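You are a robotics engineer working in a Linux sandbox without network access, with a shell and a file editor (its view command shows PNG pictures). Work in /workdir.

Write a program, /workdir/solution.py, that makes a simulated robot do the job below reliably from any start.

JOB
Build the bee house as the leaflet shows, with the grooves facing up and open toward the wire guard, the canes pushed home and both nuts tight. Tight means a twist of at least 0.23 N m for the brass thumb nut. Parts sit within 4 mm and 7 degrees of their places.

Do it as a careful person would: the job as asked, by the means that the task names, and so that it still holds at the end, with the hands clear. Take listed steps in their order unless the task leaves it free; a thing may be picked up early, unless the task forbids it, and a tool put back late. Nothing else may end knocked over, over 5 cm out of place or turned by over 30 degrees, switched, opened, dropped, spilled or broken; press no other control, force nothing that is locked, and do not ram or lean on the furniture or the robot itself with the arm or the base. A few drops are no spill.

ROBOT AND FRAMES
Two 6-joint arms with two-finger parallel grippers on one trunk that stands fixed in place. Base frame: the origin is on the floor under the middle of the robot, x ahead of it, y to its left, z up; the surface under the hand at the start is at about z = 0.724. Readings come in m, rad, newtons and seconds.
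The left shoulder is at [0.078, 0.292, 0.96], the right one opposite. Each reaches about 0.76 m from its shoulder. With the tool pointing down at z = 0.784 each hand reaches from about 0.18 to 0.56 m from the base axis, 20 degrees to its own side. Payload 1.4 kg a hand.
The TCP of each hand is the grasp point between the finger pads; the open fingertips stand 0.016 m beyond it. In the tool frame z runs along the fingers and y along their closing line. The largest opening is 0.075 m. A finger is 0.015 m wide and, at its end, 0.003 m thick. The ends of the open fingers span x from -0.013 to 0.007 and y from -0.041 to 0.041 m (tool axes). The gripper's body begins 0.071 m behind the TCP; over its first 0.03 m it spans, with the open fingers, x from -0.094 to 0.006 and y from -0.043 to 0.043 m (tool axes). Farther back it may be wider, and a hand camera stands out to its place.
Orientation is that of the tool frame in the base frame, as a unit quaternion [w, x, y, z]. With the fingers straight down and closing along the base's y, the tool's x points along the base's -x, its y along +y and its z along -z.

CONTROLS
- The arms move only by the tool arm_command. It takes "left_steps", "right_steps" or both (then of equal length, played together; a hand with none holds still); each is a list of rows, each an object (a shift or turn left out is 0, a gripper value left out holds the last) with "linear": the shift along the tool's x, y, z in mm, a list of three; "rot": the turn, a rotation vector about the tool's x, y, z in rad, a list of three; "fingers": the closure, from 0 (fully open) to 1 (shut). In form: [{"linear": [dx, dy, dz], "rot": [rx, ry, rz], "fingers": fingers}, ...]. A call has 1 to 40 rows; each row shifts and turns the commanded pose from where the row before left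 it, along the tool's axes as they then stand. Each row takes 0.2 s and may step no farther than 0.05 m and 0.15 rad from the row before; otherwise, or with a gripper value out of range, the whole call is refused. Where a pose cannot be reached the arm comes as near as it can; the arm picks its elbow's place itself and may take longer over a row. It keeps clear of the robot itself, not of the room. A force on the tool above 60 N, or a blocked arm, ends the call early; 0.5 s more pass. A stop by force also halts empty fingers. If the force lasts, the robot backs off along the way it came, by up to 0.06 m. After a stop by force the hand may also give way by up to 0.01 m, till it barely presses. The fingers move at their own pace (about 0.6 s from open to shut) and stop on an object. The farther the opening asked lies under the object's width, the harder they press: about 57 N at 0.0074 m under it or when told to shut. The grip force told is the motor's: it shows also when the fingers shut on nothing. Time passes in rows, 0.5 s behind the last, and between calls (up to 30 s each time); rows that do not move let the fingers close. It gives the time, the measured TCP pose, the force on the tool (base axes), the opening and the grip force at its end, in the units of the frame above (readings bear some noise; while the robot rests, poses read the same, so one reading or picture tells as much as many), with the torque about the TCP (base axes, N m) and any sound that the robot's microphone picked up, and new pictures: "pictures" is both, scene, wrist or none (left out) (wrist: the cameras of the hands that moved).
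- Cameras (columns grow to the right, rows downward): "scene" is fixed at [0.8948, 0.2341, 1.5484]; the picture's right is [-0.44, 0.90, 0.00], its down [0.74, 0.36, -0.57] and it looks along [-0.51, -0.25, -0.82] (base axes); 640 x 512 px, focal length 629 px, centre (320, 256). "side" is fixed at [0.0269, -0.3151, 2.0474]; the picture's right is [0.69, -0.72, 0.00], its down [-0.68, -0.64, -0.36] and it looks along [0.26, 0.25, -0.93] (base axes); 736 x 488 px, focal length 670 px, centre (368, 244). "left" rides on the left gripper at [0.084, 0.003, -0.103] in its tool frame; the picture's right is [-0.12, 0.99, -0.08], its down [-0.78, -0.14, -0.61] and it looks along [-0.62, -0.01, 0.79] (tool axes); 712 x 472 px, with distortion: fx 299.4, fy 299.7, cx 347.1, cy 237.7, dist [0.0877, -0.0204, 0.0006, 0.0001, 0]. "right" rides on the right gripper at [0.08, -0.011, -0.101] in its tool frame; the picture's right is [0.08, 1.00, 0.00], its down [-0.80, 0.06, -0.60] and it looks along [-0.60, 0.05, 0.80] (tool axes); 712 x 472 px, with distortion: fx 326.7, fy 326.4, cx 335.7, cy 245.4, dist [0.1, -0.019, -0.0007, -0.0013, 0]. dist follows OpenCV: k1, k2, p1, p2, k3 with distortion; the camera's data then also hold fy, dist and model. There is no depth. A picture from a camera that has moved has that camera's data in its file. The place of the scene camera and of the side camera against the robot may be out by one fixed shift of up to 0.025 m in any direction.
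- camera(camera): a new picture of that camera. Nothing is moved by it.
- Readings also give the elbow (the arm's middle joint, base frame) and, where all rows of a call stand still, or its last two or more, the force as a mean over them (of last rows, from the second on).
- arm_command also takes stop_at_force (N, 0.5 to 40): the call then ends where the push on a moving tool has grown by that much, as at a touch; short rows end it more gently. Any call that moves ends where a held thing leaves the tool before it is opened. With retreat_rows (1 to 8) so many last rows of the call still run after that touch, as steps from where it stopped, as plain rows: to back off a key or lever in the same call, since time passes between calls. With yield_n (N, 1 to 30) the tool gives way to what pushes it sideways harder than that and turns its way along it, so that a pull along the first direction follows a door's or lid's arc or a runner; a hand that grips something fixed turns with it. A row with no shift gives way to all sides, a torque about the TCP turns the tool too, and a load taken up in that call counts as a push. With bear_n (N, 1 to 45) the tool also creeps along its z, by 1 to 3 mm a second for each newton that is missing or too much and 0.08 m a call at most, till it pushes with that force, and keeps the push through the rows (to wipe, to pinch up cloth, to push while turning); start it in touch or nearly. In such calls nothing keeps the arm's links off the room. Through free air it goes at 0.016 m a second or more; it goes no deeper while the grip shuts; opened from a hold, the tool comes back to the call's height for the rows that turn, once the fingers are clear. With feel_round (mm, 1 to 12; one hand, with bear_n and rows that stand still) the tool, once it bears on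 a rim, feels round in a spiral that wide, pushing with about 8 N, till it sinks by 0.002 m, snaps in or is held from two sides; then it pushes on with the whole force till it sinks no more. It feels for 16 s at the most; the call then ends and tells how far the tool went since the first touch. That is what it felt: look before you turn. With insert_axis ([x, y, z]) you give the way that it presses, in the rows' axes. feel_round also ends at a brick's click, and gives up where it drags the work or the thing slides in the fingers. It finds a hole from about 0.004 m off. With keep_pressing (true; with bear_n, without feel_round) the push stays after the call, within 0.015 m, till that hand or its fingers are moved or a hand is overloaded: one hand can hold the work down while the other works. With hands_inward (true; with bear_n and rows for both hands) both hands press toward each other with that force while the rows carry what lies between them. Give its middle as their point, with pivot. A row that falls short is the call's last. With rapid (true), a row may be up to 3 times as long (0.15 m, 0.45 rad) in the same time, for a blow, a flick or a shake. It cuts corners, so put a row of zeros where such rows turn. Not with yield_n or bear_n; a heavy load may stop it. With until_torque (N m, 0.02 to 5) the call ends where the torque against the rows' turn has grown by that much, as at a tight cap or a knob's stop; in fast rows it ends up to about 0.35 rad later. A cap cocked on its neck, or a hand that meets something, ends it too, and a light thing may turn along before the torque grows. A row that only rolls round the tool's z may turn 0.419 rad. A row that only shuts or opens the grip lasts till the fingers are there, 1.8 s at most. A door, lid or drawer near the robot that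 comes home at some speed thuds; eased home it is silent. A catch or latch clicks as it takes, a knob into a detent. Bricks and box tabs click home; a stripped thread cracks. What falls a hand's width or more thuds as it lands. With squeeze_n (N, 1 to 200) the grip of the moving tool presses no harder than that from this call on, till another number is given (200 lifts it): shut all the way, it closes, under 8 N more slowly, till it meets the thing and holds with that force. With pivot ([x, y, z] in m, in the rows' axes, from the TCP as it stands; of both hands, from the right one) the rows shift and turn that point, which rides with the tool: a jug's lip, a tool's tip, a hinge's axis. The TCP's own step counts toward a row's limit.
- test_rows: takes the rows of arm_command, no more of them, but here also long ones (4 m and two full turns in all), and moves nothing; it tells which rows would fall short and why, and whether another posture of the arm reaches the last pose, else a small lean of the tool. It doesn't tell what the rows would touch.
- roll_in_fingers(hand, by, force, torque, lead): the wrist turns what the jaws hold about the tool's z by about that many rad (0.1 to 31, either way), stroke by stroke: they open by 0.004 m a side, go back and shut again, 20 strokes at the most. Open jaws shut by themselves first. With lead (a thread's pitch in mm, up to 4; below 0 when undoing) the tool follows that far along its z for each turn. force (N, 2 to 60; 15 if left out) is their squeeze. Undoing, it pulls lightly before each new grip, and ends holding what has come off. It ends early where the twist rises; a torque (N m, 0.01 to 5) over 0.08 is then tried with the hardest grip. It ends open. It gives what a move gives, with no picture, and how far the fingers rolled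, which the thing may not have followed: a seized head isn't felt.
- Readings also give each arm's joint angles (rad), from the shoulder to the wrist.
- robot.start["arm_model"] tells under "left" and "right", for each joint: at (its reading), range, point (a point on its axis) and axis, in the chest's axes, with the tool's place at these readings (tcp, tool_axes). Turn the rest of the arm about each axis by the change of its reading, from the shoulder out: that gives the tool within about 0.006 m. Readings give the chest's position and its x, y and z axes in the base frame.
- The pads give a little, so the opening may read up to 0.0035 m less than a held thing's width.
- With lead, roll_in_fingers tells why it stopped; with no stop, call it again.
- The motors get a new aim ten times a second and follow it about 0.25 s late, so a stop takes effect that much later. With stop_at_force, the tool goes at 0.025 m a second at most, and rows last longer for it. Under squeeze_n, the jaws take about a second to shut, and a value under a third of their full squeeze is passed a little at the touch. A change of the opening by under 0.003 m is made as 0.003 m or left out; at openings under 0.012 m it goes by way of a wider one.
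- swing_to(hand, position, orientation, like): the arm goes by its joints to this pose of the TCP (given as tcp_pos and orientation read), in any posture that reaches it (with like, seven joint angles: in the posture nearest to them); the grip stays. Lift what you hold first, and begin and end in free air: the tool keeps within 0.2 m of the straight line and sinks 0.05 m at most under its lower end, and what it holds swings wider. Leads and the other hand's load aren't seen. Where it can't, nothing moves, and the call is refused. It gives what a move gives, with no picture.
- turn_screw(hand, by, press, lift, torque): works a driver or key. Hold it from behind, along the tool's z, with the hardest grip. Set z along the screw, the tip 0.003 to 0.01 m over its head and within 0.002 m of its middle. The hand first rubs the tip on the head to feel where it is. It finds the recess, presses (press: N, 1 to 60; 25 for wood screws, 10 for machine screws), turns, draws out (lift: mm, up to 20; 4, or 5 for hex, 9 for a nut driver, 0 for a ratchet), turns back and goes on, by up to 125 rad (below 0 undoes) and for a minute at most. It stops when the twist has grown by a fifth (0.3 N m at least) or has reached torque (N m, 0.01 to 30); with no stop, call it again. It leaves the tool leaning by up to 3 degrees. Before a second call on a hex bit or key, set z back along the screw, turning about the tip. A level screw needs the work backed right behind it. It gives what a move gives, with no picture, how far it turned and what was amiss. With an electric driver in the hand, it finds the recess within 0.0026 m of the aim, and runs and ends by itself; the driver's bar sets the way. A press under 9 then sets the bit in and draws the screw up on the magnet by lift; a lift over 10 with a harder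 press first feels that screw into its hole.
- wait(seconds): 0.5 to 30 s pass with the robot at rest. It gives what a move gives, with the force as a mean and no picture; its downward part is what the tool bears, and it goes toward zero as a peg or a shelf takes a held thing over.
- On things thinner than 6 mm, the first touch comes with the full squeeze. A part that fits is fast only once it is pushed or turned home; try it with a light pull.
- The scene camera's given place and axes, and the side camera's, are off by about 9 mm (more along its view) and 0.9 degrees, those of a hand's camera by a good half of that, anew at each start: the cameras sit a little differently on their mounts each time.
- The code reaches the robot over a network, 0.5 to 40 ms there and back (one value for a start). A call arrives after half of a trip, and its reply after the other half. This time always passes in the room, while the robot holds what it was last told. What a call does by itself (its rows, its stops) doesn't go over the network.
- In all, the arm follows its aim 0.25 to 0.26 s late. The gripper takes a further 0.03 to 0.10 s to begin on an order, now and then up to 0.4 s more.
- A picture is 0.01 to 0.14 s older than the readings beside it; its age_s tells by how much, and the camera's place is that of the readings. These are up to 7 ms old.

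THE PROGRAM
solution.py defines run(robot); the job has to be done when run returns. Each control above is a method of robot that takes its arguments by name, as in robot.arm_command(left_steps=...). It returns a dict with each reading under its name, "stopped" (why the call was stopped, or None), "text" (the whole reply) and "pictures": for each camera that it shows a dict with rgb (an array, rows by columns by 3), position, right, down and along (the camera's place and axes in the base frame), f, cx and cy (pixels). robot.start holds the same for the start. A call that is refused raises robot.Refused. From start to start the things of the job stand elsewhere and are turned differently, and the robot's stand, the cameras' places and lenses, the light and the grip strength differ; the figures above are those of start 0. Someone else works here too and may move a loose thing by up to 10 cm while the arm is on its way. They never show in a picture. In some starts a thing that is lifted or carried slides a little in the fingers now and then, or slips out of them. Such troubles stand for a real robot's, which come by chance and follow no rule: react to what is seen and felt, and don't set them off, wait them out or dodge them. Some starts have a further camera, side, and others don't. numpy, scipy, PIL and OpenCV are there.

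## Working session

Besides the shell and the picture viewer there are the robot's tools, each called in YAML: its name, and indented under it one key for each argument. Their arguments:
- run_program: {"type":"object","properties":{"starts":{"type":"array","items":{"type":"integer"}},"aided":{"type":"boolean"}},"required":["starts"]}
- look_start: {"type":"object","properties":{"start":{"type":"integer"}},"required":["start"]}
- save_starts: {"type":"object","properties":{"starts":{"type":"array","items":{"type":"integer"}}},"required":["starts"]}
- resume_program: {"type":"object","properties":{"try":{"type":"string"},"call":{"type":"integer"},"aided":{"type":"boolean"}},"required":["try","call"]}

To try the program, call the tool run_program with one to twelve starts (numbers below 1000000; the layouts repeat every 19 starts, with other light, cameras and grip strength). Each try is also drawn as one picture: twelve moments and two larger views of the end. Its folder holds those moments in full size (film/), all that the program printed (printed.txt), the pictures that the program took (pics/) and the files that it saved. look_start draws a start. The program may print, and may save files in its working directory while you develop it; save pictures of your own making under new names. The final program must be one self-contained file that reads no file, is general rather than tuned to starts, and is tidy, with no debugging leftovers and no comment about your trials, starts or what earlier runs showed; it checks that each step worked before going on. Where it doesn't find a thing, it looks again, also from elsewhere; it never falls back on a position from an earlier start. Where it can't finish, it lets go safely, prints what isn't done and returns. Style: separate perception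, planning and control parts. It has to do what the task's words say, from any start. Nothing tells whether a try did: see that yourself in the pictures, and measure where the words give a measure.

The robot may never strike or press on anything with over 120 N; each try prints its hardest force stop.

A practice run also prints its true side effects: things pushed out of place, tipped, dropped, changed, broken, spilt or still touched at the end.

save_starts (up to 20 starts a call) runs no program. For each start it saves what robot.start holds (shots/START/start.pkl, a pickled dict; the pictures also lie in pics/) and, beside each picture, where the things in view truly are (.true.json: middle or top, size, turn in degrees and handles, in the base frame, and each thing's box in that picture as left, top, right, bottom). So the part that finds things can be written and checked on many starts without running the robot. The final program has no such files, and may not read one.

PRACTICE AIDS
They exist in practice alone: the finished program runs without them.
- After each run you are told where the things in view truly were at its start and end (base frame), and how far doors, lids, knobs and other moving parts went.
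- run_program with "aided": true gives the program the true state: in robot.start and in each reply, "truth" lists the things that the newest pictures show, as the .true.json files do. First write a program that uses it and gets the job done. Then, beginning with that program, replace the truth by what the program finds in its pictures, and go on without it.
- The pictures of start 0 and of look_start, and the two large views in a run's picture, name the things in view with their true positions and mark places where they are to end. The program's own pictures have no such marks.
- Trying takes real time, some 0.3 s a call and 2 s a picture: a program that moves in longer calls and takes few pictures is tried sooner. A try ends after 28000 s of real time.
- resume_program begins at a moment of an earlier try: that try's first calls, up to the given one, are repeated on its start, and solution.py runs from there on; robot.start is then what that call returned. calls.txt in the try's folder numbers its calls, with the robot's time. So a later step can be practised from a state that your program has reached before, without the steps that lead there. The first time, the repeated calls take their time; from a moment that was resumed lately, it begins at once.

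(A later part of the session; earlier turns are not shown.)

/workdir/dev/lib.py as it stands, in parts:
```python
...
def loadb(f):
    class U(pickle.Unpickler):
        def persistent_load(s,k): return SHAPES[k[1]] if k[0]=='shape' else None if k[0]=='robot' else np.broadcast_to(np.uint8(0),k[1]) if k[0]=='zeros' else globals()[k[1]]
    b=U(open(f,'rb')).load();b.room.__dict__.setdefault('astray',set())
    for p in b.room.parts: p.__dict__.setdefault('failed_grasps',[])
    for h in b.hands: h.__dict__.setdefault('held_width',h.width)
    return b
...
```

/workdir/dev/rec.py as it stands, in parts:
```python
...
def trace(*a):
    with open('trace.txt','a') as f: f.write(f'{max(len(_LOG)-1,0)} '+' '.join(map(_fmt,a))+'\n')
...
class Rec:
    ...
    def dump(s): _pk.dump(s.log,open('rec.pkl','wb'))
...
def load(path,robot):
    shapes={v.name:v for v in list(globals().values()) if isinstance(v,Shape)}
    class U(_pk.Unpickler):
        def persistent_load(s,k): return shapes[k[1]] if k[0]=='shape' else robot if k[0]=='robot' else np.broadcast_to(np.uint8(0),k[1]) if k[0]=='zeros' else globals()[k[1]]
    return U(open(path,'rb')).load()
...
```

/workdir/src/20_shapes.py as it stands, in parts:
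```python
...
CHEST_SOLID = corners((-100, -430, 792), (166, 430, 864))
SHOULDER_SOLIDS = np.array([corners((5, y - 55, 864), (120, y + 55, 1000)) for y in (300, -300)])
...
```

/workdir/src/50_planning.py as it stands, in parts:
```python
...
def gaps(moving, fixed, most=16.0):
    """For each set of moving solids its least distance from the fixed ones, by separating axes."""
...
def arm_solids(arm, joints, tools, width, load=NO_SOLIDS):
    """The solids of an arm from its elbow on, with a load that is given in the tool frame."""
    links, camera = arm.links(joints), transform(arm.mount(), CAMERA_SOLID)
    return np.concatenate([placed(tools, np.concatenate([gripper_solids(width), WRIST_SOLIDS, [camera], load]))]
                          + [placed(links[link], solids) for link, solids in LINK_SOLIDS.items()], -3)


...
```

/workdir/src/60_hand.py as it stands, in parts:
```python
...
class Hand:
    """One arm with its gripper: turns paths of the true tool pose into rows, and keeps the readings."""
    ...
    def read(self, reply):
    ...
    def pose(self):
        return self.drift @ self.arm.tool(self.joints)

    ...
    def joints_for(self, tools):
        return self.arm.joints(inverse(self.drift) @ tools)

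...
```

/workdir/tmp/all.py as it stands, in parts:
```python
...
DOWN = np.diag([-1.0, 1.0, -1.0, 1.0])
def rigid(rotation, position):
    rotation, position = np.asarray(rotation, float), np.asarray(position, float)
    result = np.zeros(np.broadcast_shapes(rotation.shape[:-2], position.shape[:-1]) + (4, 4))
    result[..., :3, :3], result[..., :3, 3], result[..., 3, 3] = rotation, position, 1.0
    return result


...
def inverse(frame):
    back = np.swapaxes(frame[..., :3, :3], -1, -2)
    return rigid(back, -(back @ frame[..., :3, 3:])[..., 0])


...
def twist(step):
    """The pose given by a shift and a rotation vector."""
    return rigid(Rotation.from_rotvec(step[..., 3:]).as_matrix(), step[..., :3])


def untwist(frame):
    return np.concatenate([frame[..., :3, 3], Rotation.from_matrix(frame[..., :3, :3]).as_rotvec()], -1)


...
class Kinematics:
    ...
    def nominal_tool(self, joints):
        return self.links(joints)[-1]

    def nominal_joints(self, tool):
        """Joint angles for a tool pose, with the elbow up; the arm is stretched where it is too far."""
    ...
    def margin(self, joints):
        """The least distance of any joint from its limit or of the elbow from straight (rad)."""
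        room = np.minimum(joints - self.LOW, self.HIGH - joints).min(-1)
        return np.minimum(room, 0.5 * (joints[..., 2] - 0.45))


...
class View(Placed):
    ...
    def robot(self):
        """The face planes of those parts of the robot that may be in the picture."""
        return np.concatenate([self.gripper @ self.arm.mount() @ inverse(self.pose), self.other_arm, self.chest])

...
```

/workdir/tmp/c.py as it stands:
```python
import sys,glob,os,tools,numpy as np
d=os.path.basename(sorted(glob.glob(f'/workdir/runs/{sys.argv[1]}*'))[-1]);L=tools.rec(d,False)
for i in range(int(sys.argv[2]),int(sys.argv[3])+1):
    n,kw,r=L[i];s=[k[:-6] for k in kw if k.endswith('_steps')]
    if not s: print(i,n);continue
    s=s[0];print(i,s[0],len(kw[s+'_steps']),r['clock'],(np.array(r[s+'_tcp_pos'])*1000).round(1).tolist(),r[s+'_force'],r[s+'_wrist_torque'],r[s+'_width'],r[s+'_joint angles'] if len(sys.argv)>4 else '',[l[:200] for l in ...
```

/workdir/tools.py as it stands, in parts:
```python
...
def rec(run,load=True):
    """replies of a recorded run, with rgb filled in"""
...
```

```bash
cd /workdir && ./tr 057_start113 | awk '$1>=51' | grep -v -E 'worth' | cut -c1-130; ./py tmp/c.py 057_start113 51 63 j | cut -c1-150; ./tr 057_start117 | awk '$1>=367 && $1<372' | grep -v -E 'worth' | cut -c1-130; ./py tmp/c.py 057_start117 367 371 j | cut -c1-150
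```

```text
51     look l [0.61 -0.12 -0.94] *flor:0.87/305 *paay:0.79/186 daay:0.92/241 roof:0.88/167 shll:0.81/35
51    placed 0.79 [-0.93 0.03 0.22 -0.20 -0.11 -0.26]
51 PLAN dark tray right 4.86 [288.9 71.0 3.2] [31.5 -0.00 30.0]
52     trim l [1.8 1.4 2.1] [-0.37 -0.60 -0.19]
53 SETBACK the right hand was held up
53 PLAN dark tray right 5.70 [288.9 71.0 3.2] [31.5 -0.00 30.0]
54     trim r [-0.63 -0.24 -1.9] [0.10 0.38 -0.17]
54     look r [-0.11 -0.02 0.31] *daay:0.88/278 cack:0.91/149 daay:0.90/203 flor:0.83/214 roof:0.80/197
55 SETBACK the right hand was held up
55 PLAN dark tray right 6.41 [288.5 71.4 3.0] [31.5 -0.00 30.0]
56 SETBACK the right hand was held up
56 PLAN dark tray right 6.37 [288.5 71.4 3.0] [31.5 -0.00 30.0]
57 SETBACK the right hand was held up
57 PLAN dark tray right 5.21 [288.5 71.4 3.0] [31.5 -0.00 30.0]
58     trim r [-1.2 -1.7 -3.3] [0.35 0.07 -0.12]
58     look r [0.25 -0.34 0.26] *daay:0.89/280 cack:0.90/144 flor:0.82/212 daay:0.89/194 roof:0.82/206
59 SETBACK the right hand was held up
59 PLAN dark tray right 5.73 [288.3 71.4 3.0] [31.5 -0.00 30.0]
60 SETBACK the right hand was held up
60 PLAN dark tray right 6.74 [288.3 71.4 3.0] [31.5 -0.00 30.0]
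61 SETBACK the right hand was held up
61 PLAN dark tray right 6.32 [288.3 71.4 3.0] [31.5 -0.00 30.0]
62 SETBACK the right hand was held up
51 l 8 165.3 [526.4, 4.5, 880.0] [0.8, -0.6, 0.7] [-0.03, 0.02, 0.01] 0.052 [0.665, 0.831, 0.0, 1.131, 0.675, 2.082, 0.757] []
52 l 20 170.4 [233.0, 339.3, 989.6] [0.3, -0.3, 0.6] [0.03, 0.04, 0.01] 0.052 [-0.188, -0.194, 0.0, 1.962, 1.375, 1.567, -0.157] []
53 r 22 175.0 [315.8, 83.7, 812.2] [-1.0, -2.7, 1.2] [-0.01, -0.01, 0.0] 0.058 [1.082, 0.67, 0.0, 1.644, 0.478, 2.039, 0.853] ["right hand out of reac
54 r 6 177.1 [316.6, 84.2, 785.5] [-0.2, 0.5, 0.7] [-0.02, 0.02, 0.02] 0.058 [1.08, 0.726, 0.0, 1.667, 0.401, 2.037, 0.852] []
55 r 6 178.2 [315.9, 84.1, 772.7] [-0.2, -0.6, 0.3] [-0.01, -0.02, 0.03] 0.058 [1.08, 0.754, 0.0, 1.676, 0.367, 2.037, 0.853] ["right hand out of reac
56 r 8 180.2 [316.3, 82.8, 810.4] [-0.5, -0.2, 1.0] [0.02, 0.0, 0.0] 0.058 [1.082, 0.675, 0.0, 1.642, 0.48, 2.047, 0.869] ["right hand out of reach, a
57 r 7 182.1 [315.8, 84.1, 811.5] [0.2, 0.2, 0.6] [-0.04, -0.03, -0.01] 0.058 [1.08, 0.677, 0.0, 1.632, 0.49, 2.037, 0.857] ["right hand out of reach,
58 r 6 184.1 [315.6, 82.9, 784.3] [0.3, -0.1, 0.0] [0.0, 0.01, 0.03] 0.058 [1.082, 0.726, 0.0, 1.672, 0.4, 2.044, 0.86] []
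59 r 6 185.1 [315.6, 82.9, 784.3] [0.0, 0.0, 0.2] [-0.05, 0.01, -0.01] 0.058 [1.082, 0.726, 0.0, 1.672, 0.4, 2.044, 0.86] ["right hand out of reach, a
60 r 7 186.2 [315.9, 82.7, 784.4] [0.7, -0.7, 0.4] [-0.01, -0.02, -0.01] 0.058 [1.082, 0.726, 0.0, 1.672, 0.4, 2.044, 0.86] ["right hand out of reach,
61 r 7 188.1 [315.3, 83.4, 811.5] [-0.6, -0.4, -0.5] [-0.03, -0.02, 0.01] 0.058 [1.082, 0.677, 0.0, 1.634, 0.492, 2.042, 0.86] ["right hand out of rea
62 r 6 190.0 [316.1, 83.7, 786.7] [1.6, 3.4, -0.8] [-0.06, 0.03, -0.01] 0.058 [1.079, 0.721, 0.0, 1.674, 0.398, 2.032, 0.852] ["right hand out of reac
63 r 22 191.0 [314.5, 83.6, 786.0] [-0.3, -0.9, -0.4] [0.04, 0.01, 0.03] 0.058 [1.082, 0.721, 0.0, 1.674, 0.4, 2.033, 0.852] ["right hand out of reach
367     look l [-0.47 -0.26 -0.17] *nuut:0.78/57 flor:0.73/56 roof:0.77/32 wird:0.51/22
367 PLAN nut right 1.15 [217.9 -62.2 -121.3] [0.00 -170.0 0.00]
368     trim l [2.0 1.0 0.52] [-0.09 -0.52 -0.09]
369 SETBACK the right hand was held up
369 PLAN nut right 2.08 [217.9 -62.2 -121.3] [0.00 -170.0 0.00]
370     trim r [-0.01 0.32 -1.1] [0.17 0.14 0.15]
370     look r [-1.5 -0.16 1.1] *nuut:0.80/58 roof:0.68/103 flor:0.70/98 wird:0.57/50 shll:0.70/19
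371    at grip [2.4 1.3 0.80]
367 l 5 1017.5 [217.6, -85.9, 798.5] [-0.6, -0.1, -0.5] [0.01, -0.01, -0.03] 0.0398 [1.161, 1.049, 0.0, 1.007, 1.225, 1.536, 0.082] []
368 l 22 1024.5 [187.5, 336.2, 988.3] [0.1, 0.2, 0.1] [0.02, 0.0, 0.01] 0.0398 [-0.225, -0.438, 0.0, 2.122, 1.388, 1.553, -0.223] []
369 r 21 1029.1 [224.0, -60.2, 810.4] [-0.9, -0.7, 0.4] [0.0, -0.01, 0.02] 0.0396 [1.012, 0.429, 0.0, 2.018, 0.693, 1.592, -0.195] ["right hand out of
370 r 5 1032.1 [227.0, -62.0, 798.8] [0.0, -0.4, 1.0] [-0.01, -0.01, 0.05] 0.0396 [1.007, 0.456, 0.0, 2.033, 0.649, 1.604, -0.192] []
371 r 6 1034.0 [225.8, -63.4, 756.1] [-1.3, -0.3, 0.7] [-0.02, 0.0, -0.03] 0.0396 [1.005, 0.572, 0.0, 2.068, 0.506, 1.599, -0.194] []
```

```bash
cd /workdir && ./tr 057_start114 | awk '$1>=425' | grep -v -E 'worth|trim|turned True' | cut -c1-130 | head -90; ./py tmp/c.py 057_start114 452 464 j | cut -c1-150
```

```text
427     look r [0.02 0.14 0.56] *flor:0.75/70 *nuut:0.71/54 roof:0.77/250 nuut:0.82/65 loll:0.61/17
427   nut right 31 -0.36 [-1.8 -2.4 4.5] [387.2 -30.1 -2.3]
439     look l [-0.32 -0.35 0.51] *flor:0.87/0 roof:0.85/190 nuut:0.82/59 nuut:0.82/45
440     look l [-0.72 -0.51 0.41] *flor:0.85/0 *nuut:0.82/65 roof:0.82/189 nuut:0.82/48
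440   nut left 14 5.26 [-1.4 -3.1 -0.68] [389.5 -27.8 -2.2]
442    turned False 13 -0.02 [-0.50 -0.30 2.7]
445     look l [0.19 0.51 0.02] *flor:0.86/0 *nuut:0.79/65 roof:0.85/182 nuut:0.82/45
445   nut left 14 4.87 [0.52 1.1 0.70] [389.1 -28.6 -2.4]
447    turned False 13 0.02 [1.0 -0.70 5.8]
450     look l [0.03 0.27 -0.22] *flor:0.85/0 *nuut:0.79/65 roof:0.84/185 nuut:0.82/46
450   nut left 14 4.59 [-0.99 -0.38 0.24] [389.1 -28.7 -2.4]
452    turned False 13 0.02 [-2.0 1.4 2.5]
455     look l [-1.2 0.43 -0.07] *flor:0.86/0 *nuut:0.82/65 roof:0.83/187 nuut:0.81/46
455   nut left 14 4.04 [-3.5 0.83 1.7] [391.1 -29.0 -4.0]
457    turned False 13 -0.01 [1.1 0.30 4.7]
460 SETBACK the left hand was held up
461     look l [0.48 1.5 -0.59] *flor:0.41/0 roof:0.53/190 nuut:0.02/60 nuut:0.00/0
462     look l [-1.0 0.57 -0.02] *flor:0.85/0 roof:0.84/195 nuut:0.83/60 nuut:0.29/3
463     look l [-0.23 0.46 0.25] *flor:0.85/0 *nuut:0.83/65 roof:0.83/187 nuut:0.82/28
463   nut left 12 4.11 [-2.2 2.9 -2.0] [403.4 -36.1 -11.6]
465    turned False 11 0.03 [2.7 -0.20 2.8]
468     look l [-1.1 0.70 -0.12] *flor:0.85/0 *nuut:0.81/60 roof:0.83/189 nuut:0.81/26
468   nut left 12 3.89 [-6.0 4.2 -0.55] [405.2 -37.1 -12.9]
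470    turned False 11 0.02 [-0.90 0.50 4.5]
473     look l [-0.79 0.54 -0.16] *flor:0.84/0 *nuut:0.78/64 roof:0.82/188 nuut:0.81/29
473   nut left 12 3.65 [-3.2 2.5 0.70] [406.3 -37.8 -13.3]
475    turned False 11 0.01 [2.1 -0.60 5.4]
478     look l [-0.25 0.33 -0.10] *flor:0.84/0 *nuut:0.80/65 roof:0.82/189 nuut:0.79/24
478   nut left 12 3.37 [-2.1 3.7 0.44] [406.6 -38.1 -13.4]
480    turned False 11 0.06 [1.9 -0.20 5.1]
483     look l [-1.4 0.70 0.32] *flor:0.87/0 *nuut:0.82/60 roof:0.85/188 nuut:0.78/22
483   nut left 12 3.15 [-5.4 4.9 0.97] [408.8 -39.4 -15.3]
485    turned False 11 0.03 [1.9 0.10 4.7]
488     look l [-0.32 0.53 -0.04] *flor:0.85/0 *nuut:0.82/63 roof:0.82/187 nuut:0.73/17
488   nut left 12 2.92 [-2.0 5.8 -0.58] [409.2 -40.2 -15.4]
490    turned False 11 0.06 [1.7 -0.10 3.3]
493     look l [-1.9 1.8 0.27] *flor:0.86/0 *nuut:0.81/59 roof:0.85/188 nuut:0.80/26
493   nut left 12 2.61 [-5.9 4.0 2.4] [412.6 -43.5 -15.7]
495    turned False 11 0.01 [1.9 -1.0 6.2]
498     look l [-0.93 0.93 -0.12] *flor:0.85/0 *nuut:0.80/64 roof:0.83/187 nuut:0.80/22
498   nut left 12 2.40 [-3.3 4.4 -1.8] [414.0 -44.9 -15.7]
500    turned False 11 0.05 [0.00 0.50 4.7]
503     look l [-0.63 0.37 -0.08] *flor:0.86/0 *nuut:0.77/64 roof:0.86/188 nuut:0.82/26
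503   nut left 12 2.11 [-3.1 3.9 -1.7] [415.0 -45.5 -15.9]
505    turned False 11 0.04 [1.8 -1.5 3.0]
508     look l [-0.25 0.17 -0.37] *flor:0.86/0 *nuut:0.81/60 roof:0.84/188 nuut:0.82/27
508   nut left 12 1.90 [-4.2 3.6 -0.42] [415.3 -45.7 -16.0]
510    turned False 11 0.02 [1.1 0.00 4.7]
513     look l [-1.9 2.2 0.92] *flor:0.26/0 *nuut:0.81/62 roof:0.08/188 nuut:0.00/9
514     look l [-0.78 0.68 0.44] *flor:0.83/0 roof:0.84/182 nuut:0.77/64 nuut:0.60/18
514   nut left 12 1.82 [-5.6 8.3 2.9] [425.8 -57.5 -4.7]
516    turned False 11 0.04 [5.7 -2.9 5.3]
519     look l [-0.21 -1.9 0.77] *flor:0.07/0 *nuut:0.17/59 roof:0.02/187 nuut:0.09/48
520     look l [0.09 -0.09 -0.55] *flor:0.07/0 roof:0.02/185 nuut:0.16/65 nuut:0.12/27
521     look r [0.37 0.41 0.70] wack:0.36/66
522     look r [-0.00 -0.00 0.00]
523     look l [0.70 -0.39 0.46] wack:0.83/138 lend:0.89/61
523 detect floor 1 [0.63]
523 SETBACK the floor has been moved
525     look l [-0.30 -0.43 0.16] *flor:0.83/0 roof:0.82/146 nuut:0.78/61 nuut:0.78/59
526     look l [-0.41 0.11 -0.74] *flor:0.82/0 *nuut:0.82/66 roof:0.78/143 nuut:0.77/62
526   nut left 5 1.80 [-2.1 1.8 -2.6] [464.8 -37.1 46.9]
528    turned False 4 -0.03 [-6.6 3.1 0.70]
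531     look l [0.25 0.70 -0.72] *flor:0.82/0 *nuut:0.84/59 roof:0.78/142 nuut:0.79/61
531   nut left 5 1.71 [-0.45 3.6 -0.32] [463.9 -38.4 46.6]
533    turned False 4 0.06 [-4.7 3.6 1.9]
536     look l [-0.07 0.03 -0.69] *flor:0.79/0 *nuut:0.76/58 roof:0.76/146 nuut:0.79/62
536   nut left 5 1.65 [-3.2 0.52 -0.31] [464.0 -38.4 46.6]
538    turned False 4 0.08 [3.3 -1.4 5.6]
541     look l [0.07 0.28 -0.56] *flor:0.82/0 *nuut:0.85/58 roof:0.76/143 nuut:0.77/61
541   nut left 5 1.56 [-0.40 2.5 0.31] [463.8 -38.8 46.6]
543    turned False 4 0.06 [5.5 -2.5 4.0]
546     look l [-0.08 0.30 -0.97] *flor:0.80/0 *nuut:0.77/58 roof:0.77/142 nuut:0.78/61
546   nut left 5 1.34 [-2.5 2.3 0.47] [463.4 -39.1 46.5]
548    turned False 4 0.08 [-5.3 2.2 2.1]
551     look l [-0.23 -0.08 -0.21] *flor:0.79/0 *nuut:0.77/59 roof:0.76/143 nuut:0.78/59
551   nut left 5 1.39 [-2.1 1.1 0.85] [463.9 -38.9 46.7]
553    turned False 4 0.07 [-2.7 1.7 1.8]
556     look l [-0.07 0.07 -0.53] *flor:0.83/0 *nuut:0.83/59 roof:0.79/144 nuut:0.80/59
556   nut left 5 1.36 [-1.1 1.6 1.4] [463.5 -39.1 46.6]
558    turned False 4 0.02 [5.3 -3.0 5.0]
561     look l [0.06 0.08 -0.06] *flor:0.81/0 *nuut:0.75/58 roof:0.78/142 nuut:0.80/59
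561   nut left 5 1.31 [-2.7 2.6 1.1] [463.6 -39.2 46.6]
563    turned False 4 -0.03 [1.6 -0.90 5.7]
566     look l [-0.06 -0.03 -0.62] *flor:0.82/0 *nuut:0.84/59 roof:0.78/143 nuut:0.77/59
566   nut left 5 1.26 [-1.4 1.3 0.16] [463.7 -39.2 46.8]
568    turned False 4 0.03 [4.5 -2.9 4.3]
571     look l [-0.01 0.03 -0.49] *flor:0.80/0 *nuut:0.81/59 roof:0.76/146 nuut:0.78/61
571   nut left 5 1.09 [-2.4 1.1 0.51] [463.8 -39.3 46.7]
573    turned False 4 0.02 [-0.30 0.90 2.3]
452 l 15 1224.7 [427.4, -0.8, 872.8] [-2.0, 1.4, 2.5] [-0.02, 0.04, 0.02] 0.0219 [0.668, 1.141, 0.0, 0.49, 1.471, 1.578, 0.227] []
453 l 3 1225.8 [432.5, -0.8, 873.9] [-8.4, 8.8, 1.1] [-0.57, -0.57, 0.03] 0.0219 [0.663, 1.155, 0.0, 0.457, 1.477, 1.585, 0.223] []
454 l 1 1227.2 [434.0, -1.9, 872.0] [0.3, -1.1, -0.6] [-0.03, -0.09, -0.01] 0.0347 [0.663, 1.161, 0.0, 0.454, 1.468, 1.585, 0.223] []
455 l 14 1230.5 [427.2, 0.1, 875.8] [1.4, -0.7, 0.2] [0.02, -0.02, 0.02] 0.0347 [0.602, 0.735, 0.0, 1.236, 1.131, 1.58, 1.97] []
456 l 1 1232.5 [429.4, -1.3, 876.5] [0.1, -0.1, -0.4] [0.04, 0.01, -0.03] 0.0223 [0.604, 0.724, 0.0, 1.251, 1.107, 1.587, 1.977] []
457 l 15 1236.0 [445.9, -4.7, 876.1] [1.1, 0.3, 4.7] [-0.14, -0.06, -0.01] 0.0223 [0.656, 1.192, 0.0, 0.372, 1.475, 1.59, 0.213] []
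458 l 3 1237.1 [453.7, -10.4, 876.9] [-2.8, 2.3, 3.1] [-0.22, -0.35, -0.03] 0.0223 [0.656, 1.222, 0.0, 0.304, 1.475, 1.592, 0.209] []
459 l 1 1238.5 [455.1, -14.0, 877.5] [0.0, -0.2, 0.0] [-0.06, -0.05, 0.04] 0.0343 [0.66, 1.23, 0.0, 0.283, 1.473, 1.592, 0.209] []
460 l 15 1239.2 [455.1, -14.0, 877.5] [-0.1, -0.2, 1.4] [-0.07, -0.04, -0.02] 0.0343 [0.66, 1.23, 0.0, 0.283, 1.473, 1.592, 0.209] ["left hand out of 
461 l 25 1245.0 [428.7, 3.9, 914.8] [1.0, -0.9, 0.9] [0.01, 0.01, -0.03] 0.0403 [0.595, 0.733, 0.0, 1.084, 1.304, 1.583, 1.965] []
462 camera
463 l 7 1247.3 [444.0, -8.9, 871.9] [0.0, 0.2, 0.0] [0.01, 0.01, -0.01] 0.0403 [0.6, 0.84, 0.0, 1.068, 1.208, 1.585, 1.969] []
464 l 1 1249.5 [445.8, -8.5, 868.2] [-0.3, 1.0, 0.2] [-0.06, -0.04, 0.02] 0.0219 [0.6, 0.84, 0.0, 1.08, 1.187, 1.593, 1.974] []
```

```bash
cd /workdir && ls runs/057_start114/state*.pkl | tail -8; cat > tmp/d1.py <<'E'
exec(open('dev/lib.py').read())
L=tools.rec('057_start114',False)
b=loadb('runs/057_start114/state460.pkl');h=b.hands[0]
print(h.arm.errors[:6],h.arm.errors[6:12],h.arm.errors[12:]);print(untwist(h.drift))
def T(r,s): return rigid(Rotation.from_quat(r[s+'_orientation'],scalar_first=True).as_matrix(),1000*np.array(r[s+'_tcp_pos']))
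aim=T(L[0][2],'left')
for i,(n,kw,r) in enumerate(L[:461]):
    if 'left_steps' not in kw: continue
    for row in kw['left_steps']: aim=aim@twist(np.r_[row.get('linear',[0,0,0]),row.get('rot',[0,0,0])].astype(float))
    if i>438:
        h.read(r);q=h.joints
        print(i,aim[:3,3],h.reading[:3,3],(h.arm.nominal_joints(aim)-q)*100,'true',h.pose[:3,3],'round trip',h.arm.nominal_tool(h.joints_for(h.pose))[:3,3]-h.reading[:3,3],r['left_force'])
E
./py tmp/d1.py
```

```text
runs/057_start114/state460.pkl
runs/057_start114/state523.pkl
runs/057_start114/state53.pkl
runs/057_start114/state655.pkl
runs/057_start114/state67.pkl
runs/057_start114/state79.pkl
runs/057_start114/state8.pkl
runs/057_start114/state99.pkl
[ 0.    0.   -0.    0.04 -0.03  0.03] [0.   0.   0.   0.01 0.02 0.  ] [-0.57  3.73 -0.45  0.   -0.02 -0.   -1.49  0.57  1.57 -0.01  0.    0.  ]
[-2.46  1.3   0.51  0.    0.    0.  ]
439 [421.68  -3.57 912.26] [424.5  -3.2 912.9] [ 0.34 -0.38  0.87  0.05 -0.23  0.27] true [412.06   1.66 912.27] round trip [-0.05  0.03 -0.01] [-1.1, 0.7, -0.4]
440 [423.32   1.14 871.22] [426.1  -1.1 874.2] [ 0.   -0.74  2.38 -1.06  0.16 -0.03] true [413.86   4.17 873.66] round trip [-0.05  0.04 -0.01] [-0.2, -0.4, -0.9]
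441 [423.32   1.14 871.22] [426.4  -0.6 871.5] [ 0.16 -1.36  2.39 -0.9   0.25 -0.04] true [414.19   4.67 871.01] round trip [-0.05  0.04 -0.01] [-0.6, 0.2, 0.0]
442 [425.3    1.95 861.17] [426.7   0.8 869.8] [ 0.31 -0.42  4.41 -2.91  0.7  -0.79] true [412.84   5.48 870.66] round trip [-0.04  0.04  0.01] [-0.5, -0.3, 2.7]
443 [423.3   -0.69 867.22] [426.3  -0.1 870.1] [ 0.34 -2.94  6.96 -3.92 -0.47 -0.18] true [412.48   4.57 870.98] round trip [-0.04  0.03  0.01] [-1.1, 1.1, 2.2]
444 [423.3   -0.69 867.22] [426.5   0.1 867.8] [ 0.44 -3.    6.12 -3.21 -0.39 -0.28] true [412.69   4.78 868.7 ] round trip [-0.04  0.03  0.01] [4.6, -3.3, -0.1]
445 [424.71   0.33 877.65] [426.8   1.3 875.6] [ 0.45 -0.85  0.64 -0.08  0.11 -0.21] true [414.52   6.5  875.07] round trip [-0.05  0.04 -0.01] [3.0, -0.6, 0.2]
446 [424.71   0.33 877.65] [425.6   1.2 875.9] [ 0.26 -0.62  0.39 -0.26  0.04 -0.4 ] true [413.33   6.42 875.37] round trip [-0.05  0.04 -0.01] [0.4, -0.5, 0.2]
447 [424.06   0.06 861.2 ] [428.6  -1.3 873.8] [ 0.51  0.31  4.8  -2.42  0.24 -0.55] true [414.64   3.4  874.48] round trip [-0.05  0.04  0.01] [1.0, -0.7, 5.8]
448 [425.21  -2.81 871.2 ] [428.9  -1.2 874.2] [ 0.66 -2.63  6.38 -3.58 -0.28 -0.07] true [414.97   3.46 874.92] round trip [-0.04  0.04  0.01] [-6.7, 6.6, 1.9]
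449 [425.21  -2.81 871.2 ] [427.7  -1.4 870.7] [ 0.45 -2.98  5.58 -3.13 -0.39 -0.28] true [413.82   3.31 871.47] round trip [-0.04  0.04  0.01] [1.2, -0.8, -0.3]
450 [423.45  -1.6  877.71] [425.4  -0.1 875.1] [ 0.57 -0.85  0.4   0.1   0.16  0.37] true [413.14   5.15 874.55] round trip [-0.05  0.04 -0.01] [0.4, -0.5, 0.5]
451 [423.45  -1.6  877.71] [425.4  -0.6 875.2] [ 0.39 -1.1   0.93 -0.31 -0.09  0.19] true [413.14   4.66 874.64] round trip [-0.05  0.04 -0.01] [1.7, -1.3, -0.5]
452 [424.18   0.2  861.15] [427.4  -0.8 872.8] [ 0.43 -1.28  7.4  -4.51  0.28 -0.86] true [413.52   3.87 873.58] round trip [-0.04  0.04  0.01] [-2.0, 1.4, 2.5]
453 [424.01  -2.3  870.21] [432.5  -0.8 873.9] [ 0.95 -2.47  6.64 -2.18 -1.14  0.06] true [418.53   3.83 874.53] round trip [-0.05  0.04  0.01] [-8.4, 8.8, 1.1]
454 [424.01  -2.3  870.21] [434.   -1.9 872. ] [ 0.97 -3.2   7.38 -1.74 -1.13  0.08] true [420.02   2.77 872.58] round trip [-0.05  0.04  0.01] [0.3, -1.1, -0.6]
455 [423.57  -1.46 877.66] [427.2   0.1 875.8] [ 0.73 -1.76  2.33 -1.3   0.03  0.39] true [414.94   5.3  875.29] round trip [-0.05  0.04 -0.01] [1.4, -0.7, 0.2]
456 [423.57  -1.46 877.66] [429.4  -1.3 876.5] [ 0.54 -0.86  0.95  0.99 -0.51 -0.35] true [417.06   3.96 875.78] round trip [-0.05  0.04 -0.02] [0.1, -0.1, -0.4]
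457 [428.51  -0.87 860.34] [445.9  -4.7 876.1] [ 1.3  -0.65  8.59  0.04 -0.84 -0.07] true [431.68  -0.07 876.22] round trip [-0.05  0.04  0.01] [1.1, 0.3, 4.7]
458 [442.48  -6.3  873.4 ] [453.7 -10.4 876.9] [ 0.52 -6.22 14.17 -3.73 -0.61  0.09] true [439.34  -5.7  876.61] round trip [-0.05  0.04  0.01] [-2.8, 2.3, 3.1]
459 [442.48  -6.3  873.4 ] [455.1 -14.  877.5] [ 0.12 -6.57 15.13 -3.   -0.59  0.15] true [440.53  -9.09 876.96] round trip [-0.21  0.16 -0.06] [0.0, -0.2, 0.0]
460 [427.89  -2.56 877.01] [455.1 -14.  877.5] [ -5.41 -48.32  92.26 -33.28  -1.18 175.87] true [440.67  -9.2  877.  ] round trip [-0.05  0.04  0.01] [-0.1, -0.2, 1.4]
```

```bash
cd /workdir && sed -i 's/L\[:461\]/L[:520]/; s/if i>438:/if i>503:/; s/,.round trip.*left_force..)/,q,r["left_force"],r["left_width"])/' tmp/d1.py && ./py tmp/d1.py; python3 - <<'E'
import cv2,numpy as np
ims=[cv2.imread(f'/workdir/runs/057_start114/k0{n}_left.jpg') for n in (455,461,508,513)]
cv2.imwrite('/workdir/tmp/a.png',cv2.resize(np.vstack([np.hstack(ims[i:i+2]) for i in (0,2)]),None,fx=.7,fy=.7))
E
ls runs/057_start114/film
```

```text
[ 0.    0.   -0.    0.04 -0.03  0.03] [0.   0.   0.   0.01 0.02 0.  ] [-0.57  3.73 -0.45  0.   -0.02 -0.   -1.49  0.57  1.57 -0.01  0.    0.  ]
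[-2.46  1.3   0.51  0.    0.    0.  ]
504 [439.54   4.42 874.2 ] [460.3 -21.6 872.4] [   9.3   -27.14   47.39  -24.08   -9.24 -438.39] true [448.03 -16.46 871.47] [0.6  0.93 0.9  1.27 1.59 1.97] [2.2, -1.2, 0.2] 0.0219
505 [425.45 -25.15 852.28] [464.9 -22.3 870.9] [ -1.86 -43.71  93.18 -38.47 -13.04 176.65] true [450.63 -17.64 870.16] [0.64 1.18 0.42 1.35 1.59 0.49] [1.8, -1.5, 3.0] 0.0223
506 [436.85   6.87 865.77] [467.1 -21.8 871.5] [ -2.91 -44.58  85.6  -25.68   2.61 177.19] true [452.76 -17.15 870.66] [0.63 1.15 0.47 1.32 1.59 0.49] [-3.8, 1.1, 0.4] 0.0223
507 [436.85   6.87 865.77] [464.1 -21.2 869.2] [ -3.22 -44.57  84.69 -26.06   2.45 177.29] true [449.82 -16.51 868.47] [0.64 1.15 0.48 1.32 1.59 0.49] [0.0, 0.1, 0.3] 0.0343
508 [439.48   5.23 873.69] [456.5 -20.2 872. ] [   8.85  -27.04   47.34  -25.55   -9.57 -438.88] true [444.29 -15.06 871.2 ] [0.6  0.93 0.9  1.28 1.59 1.98] [2.1, -2.4, 0.5] 0.0343
509 [439.48   5.23 873.69] [460.2 -21.1 873.1] [   9.03  -27.55   48.66  -25.22   -9.86 -438.68] true [447.93 -15.98 872.19] [0.6  0.94 0.89 1.28 1.59 1.97] [-1.0, 1.6, -0.2] 0.0221
510 [425.45 -25.25 852.34] [468.9 -18.8 873.3] [ -1.01 -47.07 100.9  -42.71 -13.52 176.99] true [454.63 -14.32 872.6 ] [0.63 1.21 0.34 1.4  1.59 0.49] [1.1, 0.0, 4.7] 0.0223
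511 [432.52  10.3  867.6 ] [468.2 -21.1 873.6] [ -2.95 -48.    91.85 -27.86   1.89 177.81] true [453.86 -16.51 872.73] [0.63 1.17 0.43 1.34 1.6  0.49] [1.8, -1.7, 1.6] 0.0223
512 [432.52  10.3  867.6 ] [465.9 -18.8 873. ] [ -2.84 -47.09  89.83 -27.94   1.92 177.69] true [451.6  -14.24 872.28] [0.63 1.16 0.45 1.34 1.6  0.49] [-1.7, 1.2, -0.2] 0.0343
513 [439.5    5.23 873.77] [460.4 -21.8 874.5] [   9.09  -27.67   49.3   -25.74   -9.28 -439.42] true [448.14 -16.69 873.58] [0.6  0.94 0.88 1.28 1.58 1.98] [-2.1, 2.0, -1.0] 0.0343
515 [439.5    5.23 873.77] [464.5 -22.8 874.6] [   9.13  -27.55   49.04  -23.93  -10.05 -439.64] true [452.16 -17.67 873.5 ] [0.6  0.94 0.89 1.26 1.59 1.98] [-3.6, 3.3, -0.2] 0.0212
516 [427.39 -25.8  849.6 ] [476.8 -28.6 875.2] [ -1.77 -43.44  95.5  -35.6  -13.87 175.42] true [462.31 -23.92 873.8 ] [0.64 1.18 0.39 1.32 1.6  0.5 ] [5.7, -2.9, 5.3] 0.0209
517 [440.24  20.43 867.81] [480.6 -28.8 877. ] [ -3.66 -49.45  95.4  -23.09   6.49 176.75] true [466.07 -24.17 875.45] [0.63 1.19 0.37 1.32 1.6  0.5 ] [1.0, -0.6, 2.1] 0.0207
518 [440.24  20.43 867.81] [474.3 -26.5 874.4] [ -3.82 -47.2   90.03 -22.43   7.08 176.67] true [459.85 -21.84 873.15] [0.63 1.17 0.42 1.32 1.6  0.51] [-3.0, 2.1, -0.1] 0.0347
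519 [444.46  11.54 871.96] [458.6 -23.6 871. ] [   6.39  -33.37   59.8   -33.28  -11.03 -436.38] true [446.45 -18.54 870.31] [0.61 0.99 0.78 1.35 1.6  1.93] [5.3, -2.1, 2.1] 0.035
00_0s.png
01_67s.png
02_103s.png
03_191s.png
04_265s.png
05_380s.png
06_530s.png
07_739s.png
08_971s.png
09_1196s.png
10_1399s.png
11_1590s.png
```

View /workdir/tmp/a.png

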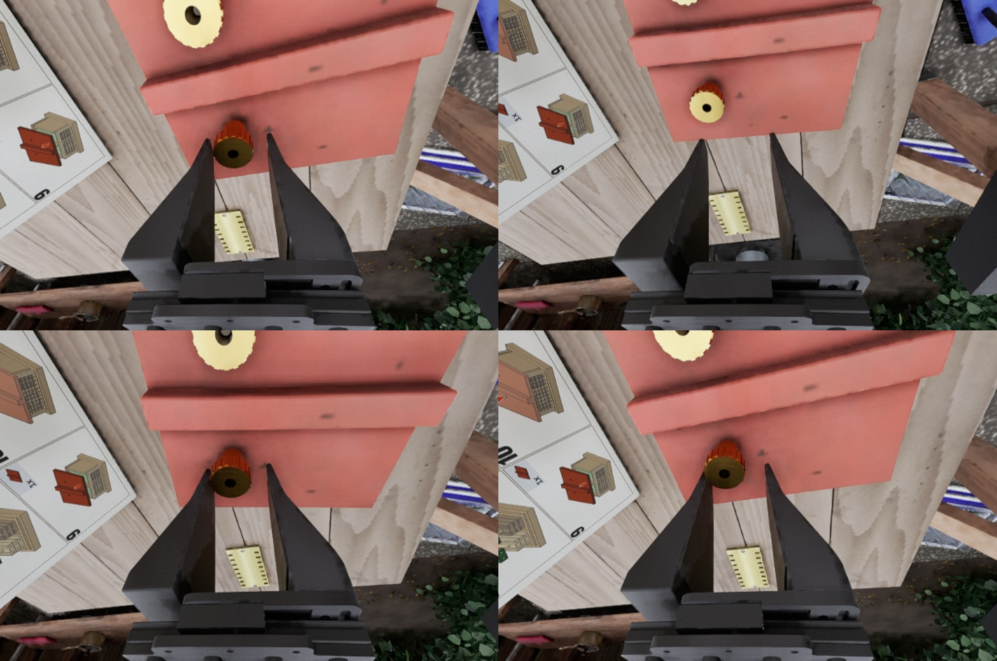

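```bash
cd /workdir && python3 - <<'E'
import glob,pickle,re,numpy as np
for d in sorted(glob.glob('runs/05[0-7]*')):
    try: L=pickle.load(open(d+'/rec.pkl','rb'))
    except Exception: continue
    G=[];last=0
    for l in open(d+'/trace.txt'):
        m=re.match(r'(\d+) +nut (\w+) (\d+) ([-.\d]+) \[(.*)\] \[(.*)\]',l)
        if m:
            if float(m[4])>last+2.5: G.append([m[2],m[3],[],[],[]])
            last=float(m[4]);side=m[2]
            if side==G[-1][0]: G[-1][2].append([float(x) for x in m[6].split()]);G[-1][4].append(np.hypot(*[float(x) for x in m[5].split()][:2]))
        m=re.match(r'(\d+) +turned True',l)
        if m and side==G[-1][0]: G[-1][3].append(L[int(m[1])][2][side+'_joint angles'][3])
    if G: print(d[5:],' | '.join(f"{g[0][0]}{g[1]} elbow {min(g[3]):.2f} at {np.round(g[2][0][:2])} drift {np.round(np.subtract(g[2][-1],g[2][0]))} off {max(g[4]):.0f}" for g in G))
E
cat dev/rec.py | head -60
```

```text
050_start61 r31 elbow 0.81 at [379. -43.] drift [ 2. -1. -0.] off 2 | r31 elbow 1.25 at [380. -42.] drift [ 1. -2. -0.] off 2
050_start67 r31 elbow 0.69 at [385. -37.] drift [ 1. -2. -0.] off 4 | r31 elbow 1.19 at [386. -39.] drift [-1. -2. -1.] off 5
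051_start81 r30 elbow 1.05 at [385.  -3.] drift [ 1. -2. -1.] off 3 | l30 elbow 1.33 at [384.  -4.] drift [ 0. -1. -1.] off 2
051_start84 r30 elbow 1.09 at [372. -12.] drift [ 3. -0. -0.] off 2 | l30 elbow 0.90 at [373. -11.] drift [-1.  0. -0.] off 3
051_start87 r30 elbow 1.12 at [ 382. -107.] drift [ 1. -1. -0.] off 2 | r30 elbow 1.39 at [ 383. -107.] drift [ 0. -0.  0.] off 3
051_start91 r31 elbow 1.55 at [ 374. -125.] drift [ 0. -0. -0.] off 2 | r31 elbow 1.25 at [ 373. -125.] drift [-0.  0.  0.] off 4
052_start82 r31 elbow 0.94 at [384.   6.] drift [ 0. -1. -0.] off 3 | l31 elbow 1.00 at [386.   5.] drift [-0.  0. -0.] off 2
052_start83 r30 elbow 1.03 at [388.   4.] drift [ 1. -1.  0.] off 3 | l31 elbow 0.94 at [390.   5.] drift [-1. -1. -0.] off 4
055_start101 r30 elbow 1.24 at [385.  20.] drift [ 4. -2. -1.] off 5 | l30 elbow 1.53 at [387.  19.] drift [-2.  3.  1.] off 5
055_start104 r31 elbow 1.25 at [ 378. -123.] drift [ 1. -1. -0.] off 3 | r31 elbow 1.51 at [ 378. -123.] drift [ 0. -0. -0.] off 3
055_start111 r30 elbow 0.91 at [376. -68.] drift [ 2. -2. -0.] off 5 | r30 elbow 1.28 at [377. -68.] drift [ 1. -0.  0.] off 5
056_start107 l31 elbow 0.77 at [390. -11.] drift [-1. -1. -0.] off 4 | r30 elbow 0.96 at [389. -13.] drift [ 2. -1. -1.] off 2
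056_start109 r31 elbow 1.05 at [382.  -8.] drift [ 1. -2. -0.] off 2 | l30 elbow 0.79 at [384.  -9.] drift [ 4.  2. -4.] off 6
056_start96 r31 elbow 1.08 at [390. -29.] drift [ 2. -3. -1.] off 4 | l30 elbow 0.68 at [389. -32.] drift [-2.  1.  1.] off 3
056_start97 l30 elbow 0.80 at [386.  -9.] drift [-0. -1. -1.] off 4 | r30 elbow 0.97 at [385. -10.] drift [ 2. -1.  0.] off 2
057_start112 r30 elbow 1.06 at [386. -24.] drift [ 1. -2. -1.] off 3 | l31 elbow 0.66 at [387. -26.] drift [-0.  0.  0.] off 2
057_start114 r31 elbow 1.09 at [386. -29.] drift [ 1. -1. -0.] off 4 | l14 elbow 0.66 at [390. -28.] drift [ 74. -11.  49.] off 10
057_start117 l31 elbow 0.70 at [385. -14.] drift [ 1. -0. -1.] off 2 | r30 elbow 1.01 at [386. -15.] drift [ 1. -1. -0.] off 3
057_start125 r30 elbow 1.49 at [ 376. -105.] drift [ 1. -1. -1.] off 2 | r30 elbow 1.20 at [ 375. -105.] drift [-0. -0.  0.] off 4
057_start129 r31 elbow 1.24 at [ 377. -116.] drift [-0. -0.  0.] off 2 | r31 elbow 1.48 at [ 378. -117.] drift [-0. -1. -0.] off 3

import pickle as _pk, time as _tm, os as _os, traceback as _tb
np.set_printoptions(precision=2,suppress=True,linewidth=200)
_LOG=[]
def _fmt(a):
    if isinstance(a,np.ndarray): return '['+' '.join(f'{v:.1f}' if abs(v)>=1 else f'{v:.2f}' for v in a.ravel())+']'
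    if isinstance(a,(float,np.floating)): return f'{a:.2f}'
    return str(a)
def trace(*a):
    with open('trace.txt','a') as f: f.write(f'{max(len(_LOG)-1,0)} '+' '.join(map(_fmt,a))+'\n')
def trace_look(b,hands,focus,fit):
    held=[h.held for h in hands if h.held]
    trace('    look',*[x for h in hands for x in (h.side[0],(h.pose-h.arm.tool(h.joints))[:3,3])],*[f"{'*' if p in focus or p in held else ''}{p.shape.name[:2]+p.shape.name[-2:]}:{fit.quality(p):.2f}/{fit.seen[p]:.0f}" for p in fit.parts[:5]])
    for h in hands:
        v=h.view;im=cv2.resize(v.rgb[...,::-1],None,fx=2,fy=2,interpolation=cv2.INTER_CUBIC)
        for p in fit.parts:
            e=visible_edges(p,v,face_planes(solids_of(b.room.parts,p)))
            if not len(e): continue
            px,off,tr,sh=match_edges(e,v,1.5)
            for u,o,t in zip(v.project(e['point'])*2+.5,off,tr): cv2.circle(im,tuple(int(round(a*8)) for a in u),9,(255,0,0) if abs(o)<1 and t>.4 else (0,0,255),-1,cv2.LINE_AA,3)
        cv2.imwrite(f'o{len(_LOG)-1:04d}_{h.side[0]}.jpg',im[::-1,::-1],[cv2.IMWRITE_JPEG_QUALITY,85])
class Rec:
    def __init__(s,robot):
        s._r=robot;s.start=robot.start;s.Refused=robot.Refused;s.log=_LOG;s.log.append(('start',{},s.strip(robot.start)));s.spent=0
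    def strip(s,r):
        if not isinstance(r,dict): return r
        r=dict(r);P={}
        for k,v in (r.get('pictures') or {}).items():
            P[k]={a:b for a,b in v.items() if a!='rgb'};P[k]['file']=f'k{len(s.log):04d}_{k}.jpg'
            cv2.imwrite(P[k]['file'],np.asarray(v['rgb'],np.uint8)[...,::-1],[cv2.IMWRITE_JPEG_QUALITY,96,cv2.IMWRITE_JPEG_SAMPLING_FACTOR,cv2.IMWRITE_JPEG_SAMPLING_FACTOR_444])
        r['pictures']=P
        return r
    def __getattr__(s,name):
        f=getattr(s._r,name)
        def call(**kw):
            t=_tm.time();r=f(**kw);s.spent+=_tm.time()-t;s.log.append((name,kw,s.strip(r)));return r
        return call
    def dump(s): _pk.dump(s.log,open('rec.pkl','wb'))
class _P(_pk.Pickler):
    def persistent_id(s,o):
        if isinstance(o,Shape): return ('shape',o.name)
        if isinstance(o,Rec): return ('robot','')
        if isinstance(o,type) and globals().get(o.__name__) is o and o.__module__==Shape.__module__: return ('class',o.__name__)
        if isinstance(o,np.ndarray) and o.size>100000: return ('zeros',o.shape)
def save(b,name=None):
    with open(f'state{len(_LOG)-1}.pkl','wb') as f: _P(f).dump(b)
def load(path,robot):
    shapes={v.name:v for v in list(globals().values()) if isinstance(v,Shape)}
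    class U(_pk.Unpickler):
        def persistent_load(s,k): return shapes[k[1]] if k[0]=='shape' else robot if k[0]=='robot' else np.broadcast_to(np.uint8(0),k[1]) if k[0]=='zeros' else globals()[k[1]]
    return U(open(path,'rb')).load()
def run(robot):
    robot=Rec(robot);t0=_tm.time()
    try: main(robot)
    except Exception: trace(_tb.format_exc(-2));print('CRASH')
    finally: robot.dump();print('real',round(_tm.time()-t0),'in calls',round(robot.spent),'calls',len(_LOG))
def resumed(robot,*cases):
    for run,n in cases:
        b=load(f'/workdir/runs/{run}/state{n}.pkl',robot)
        if all(norm(h.reading[:3,3]-1000*np.array(robot.start[h.side+'_tcp_pos']))<3 for h in b.hands if h.side+'_tcp_pos' in robot.start):
```

```bash
cd /workdir && cat > dev/e13.py <<'E'
def main(robot):
    import re
    rng=np.random.default_rng(1);out=[]
    body=np.concatenate([SHOULDER_SOLIDS,[CHEST_SOLID]])
    for side in ('left','right'):
        h=Hand(robot,side);h.arm.errors=h.arm.errors*0;n=0
        while n<220:
            y,z,yaw,tilt=rng.uniform((-150,735,-180,-45),(450,900,180,55))
            if n%2: z=rng.uniform(735,790);yaw/=3
            xs=np.arange(450,100,-3.);T=pose(xs,-h.arm.sign*y,z,yaw,tilt)@DOWN;q=h.arm.nominal_joints(T)
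            g=gaps(arm_solids(h.arm,q,T,75),body,60.)
            k=np.argmax(g<0)
            if k<20 or k>len(xs)-9 or h.arm.margin(q[k-20:k+8]).min()<0.03: continue
            Q=np.linspace(h.joints,h.arm.nominal_joints(T[k-20]),12);P=np.concatenate([h.arm.nominal_tool(Q),T[k-19:k+8]])
            rows=[dict(linear=s[:3].tolist(),rot=s[3:].tolist()) for s in untwist(inverse(P[:-1])@P[1:])]
            try: r=robot.test_rows(**{side+'_steps':rows})
            except robot.Refused as e: trace(e);n+=1;continue
            n+=1;out.append((side,P,r['text'],h.arm.bracket))
            if n<3: trace(r['text'][:600])
    _pk.dump(out,open('probe.pkl','wb'))
E
./mk e13
```

```text
2454 solution.py
```

resume_program:
  try: "057_start113"
  call: 1

```text
start 113: the program ran to its end; ended at 27 s after 440 calls; force stops 0; side effects: none; picture: runs/058_start113/film.png
truly, at the start (base frame, m): bee house floor middle [0.534, -0.028, 0.78], turned -78.0 degrees; pale nest tray middle [0.316, -0.095, 0.725], turned -98.0 degrees; pale nest tray middle [0.364, -0.227, 0.725], turned 1.0 degrees; pale nest tray middle [0.343, 0.372, 0.725], turned -12.0 degrees; dark nest tray middle [0.307, 0.247, 0.725], turned -88.0 degrees; dark nest tray middle [0.327, -0.335, 0.725], turned -70.0 degrees; dark nest tray middle [0.292, 0.071, 0.725], turned -86.0 degrees; cane block middle [0.362, 0.0, 0.729], turned -94.0 degrees; cane block middle [0.342, -0.45, 0.729], turned -19.0 degrees; bamboo cane middle [0.485, 0.4, 0.729], turned -86.0 degrees; bamboo cane middle [0.487, 0.369, 0.729], turned -86.0 degrees; bamboo cane middle [0.489, 0.336, 0.729], turned -86.0 degrees; bamboo cane middle [0.501, 0.285, 0.729], turned -86.0 degrees; short wall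 middle [0.516, -0.149, 0.768], turned 4.0 degrees; long wall middle [0.518, -0.177, 0.768], turned 4.0 degrees; short wall middle [0.52, -0.205, 0.768], turned 4.0 degrees
truly, at the end (base frame, m): bee house floor middle [0.534, -0.028, 0.78], turned -78.0 degrees; pale nest tray middle [0.316, -0.095, 0.725], turned -98.0 degrees; pale nest tray middle [0.364, -0.227, 0.725], turned 1.0 degrees; pale nest tray middle [0.343, 0.372, 0.725], turned -12.0 degrees; dark nest tray middle [0.307, 0.247, 0.725], turned -88.0 degrees; dark nest tray middle [0.327, -0.335, 0.725], turned -70.0 degrees; dark nest tray middle [0.292, 0.071, 0.725], turned -86.0 degrees; cane block middle [0.362, 0.0, 0.729], turned -94.0 degrees; cane block middle [0.342, -0.45, 0.729], turned -19.0 degrees; bamboo cane middle [0.485, 0.4, 0.729], turned -86.0 degrees; bamboo cane middle [0.487, 0.369, 0.729], turned -86.0 degrees; bamboo cane middle [0.489, 0.336, 0.729], turned -86.0 degrees; bamboo cane middle [0.501, 0.285, 0.729], turned -86.0 degrees; short wall middle [0.516, -0.149, 0.768], turned 4.0 degrees; long wall middle [0.518, -0.177, 0.768], turned 4.0 degrees; short wall middle [0.52, -0.205, 0.768], turned 4.0 degrees
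real 68 in calls 61 calls 441
```

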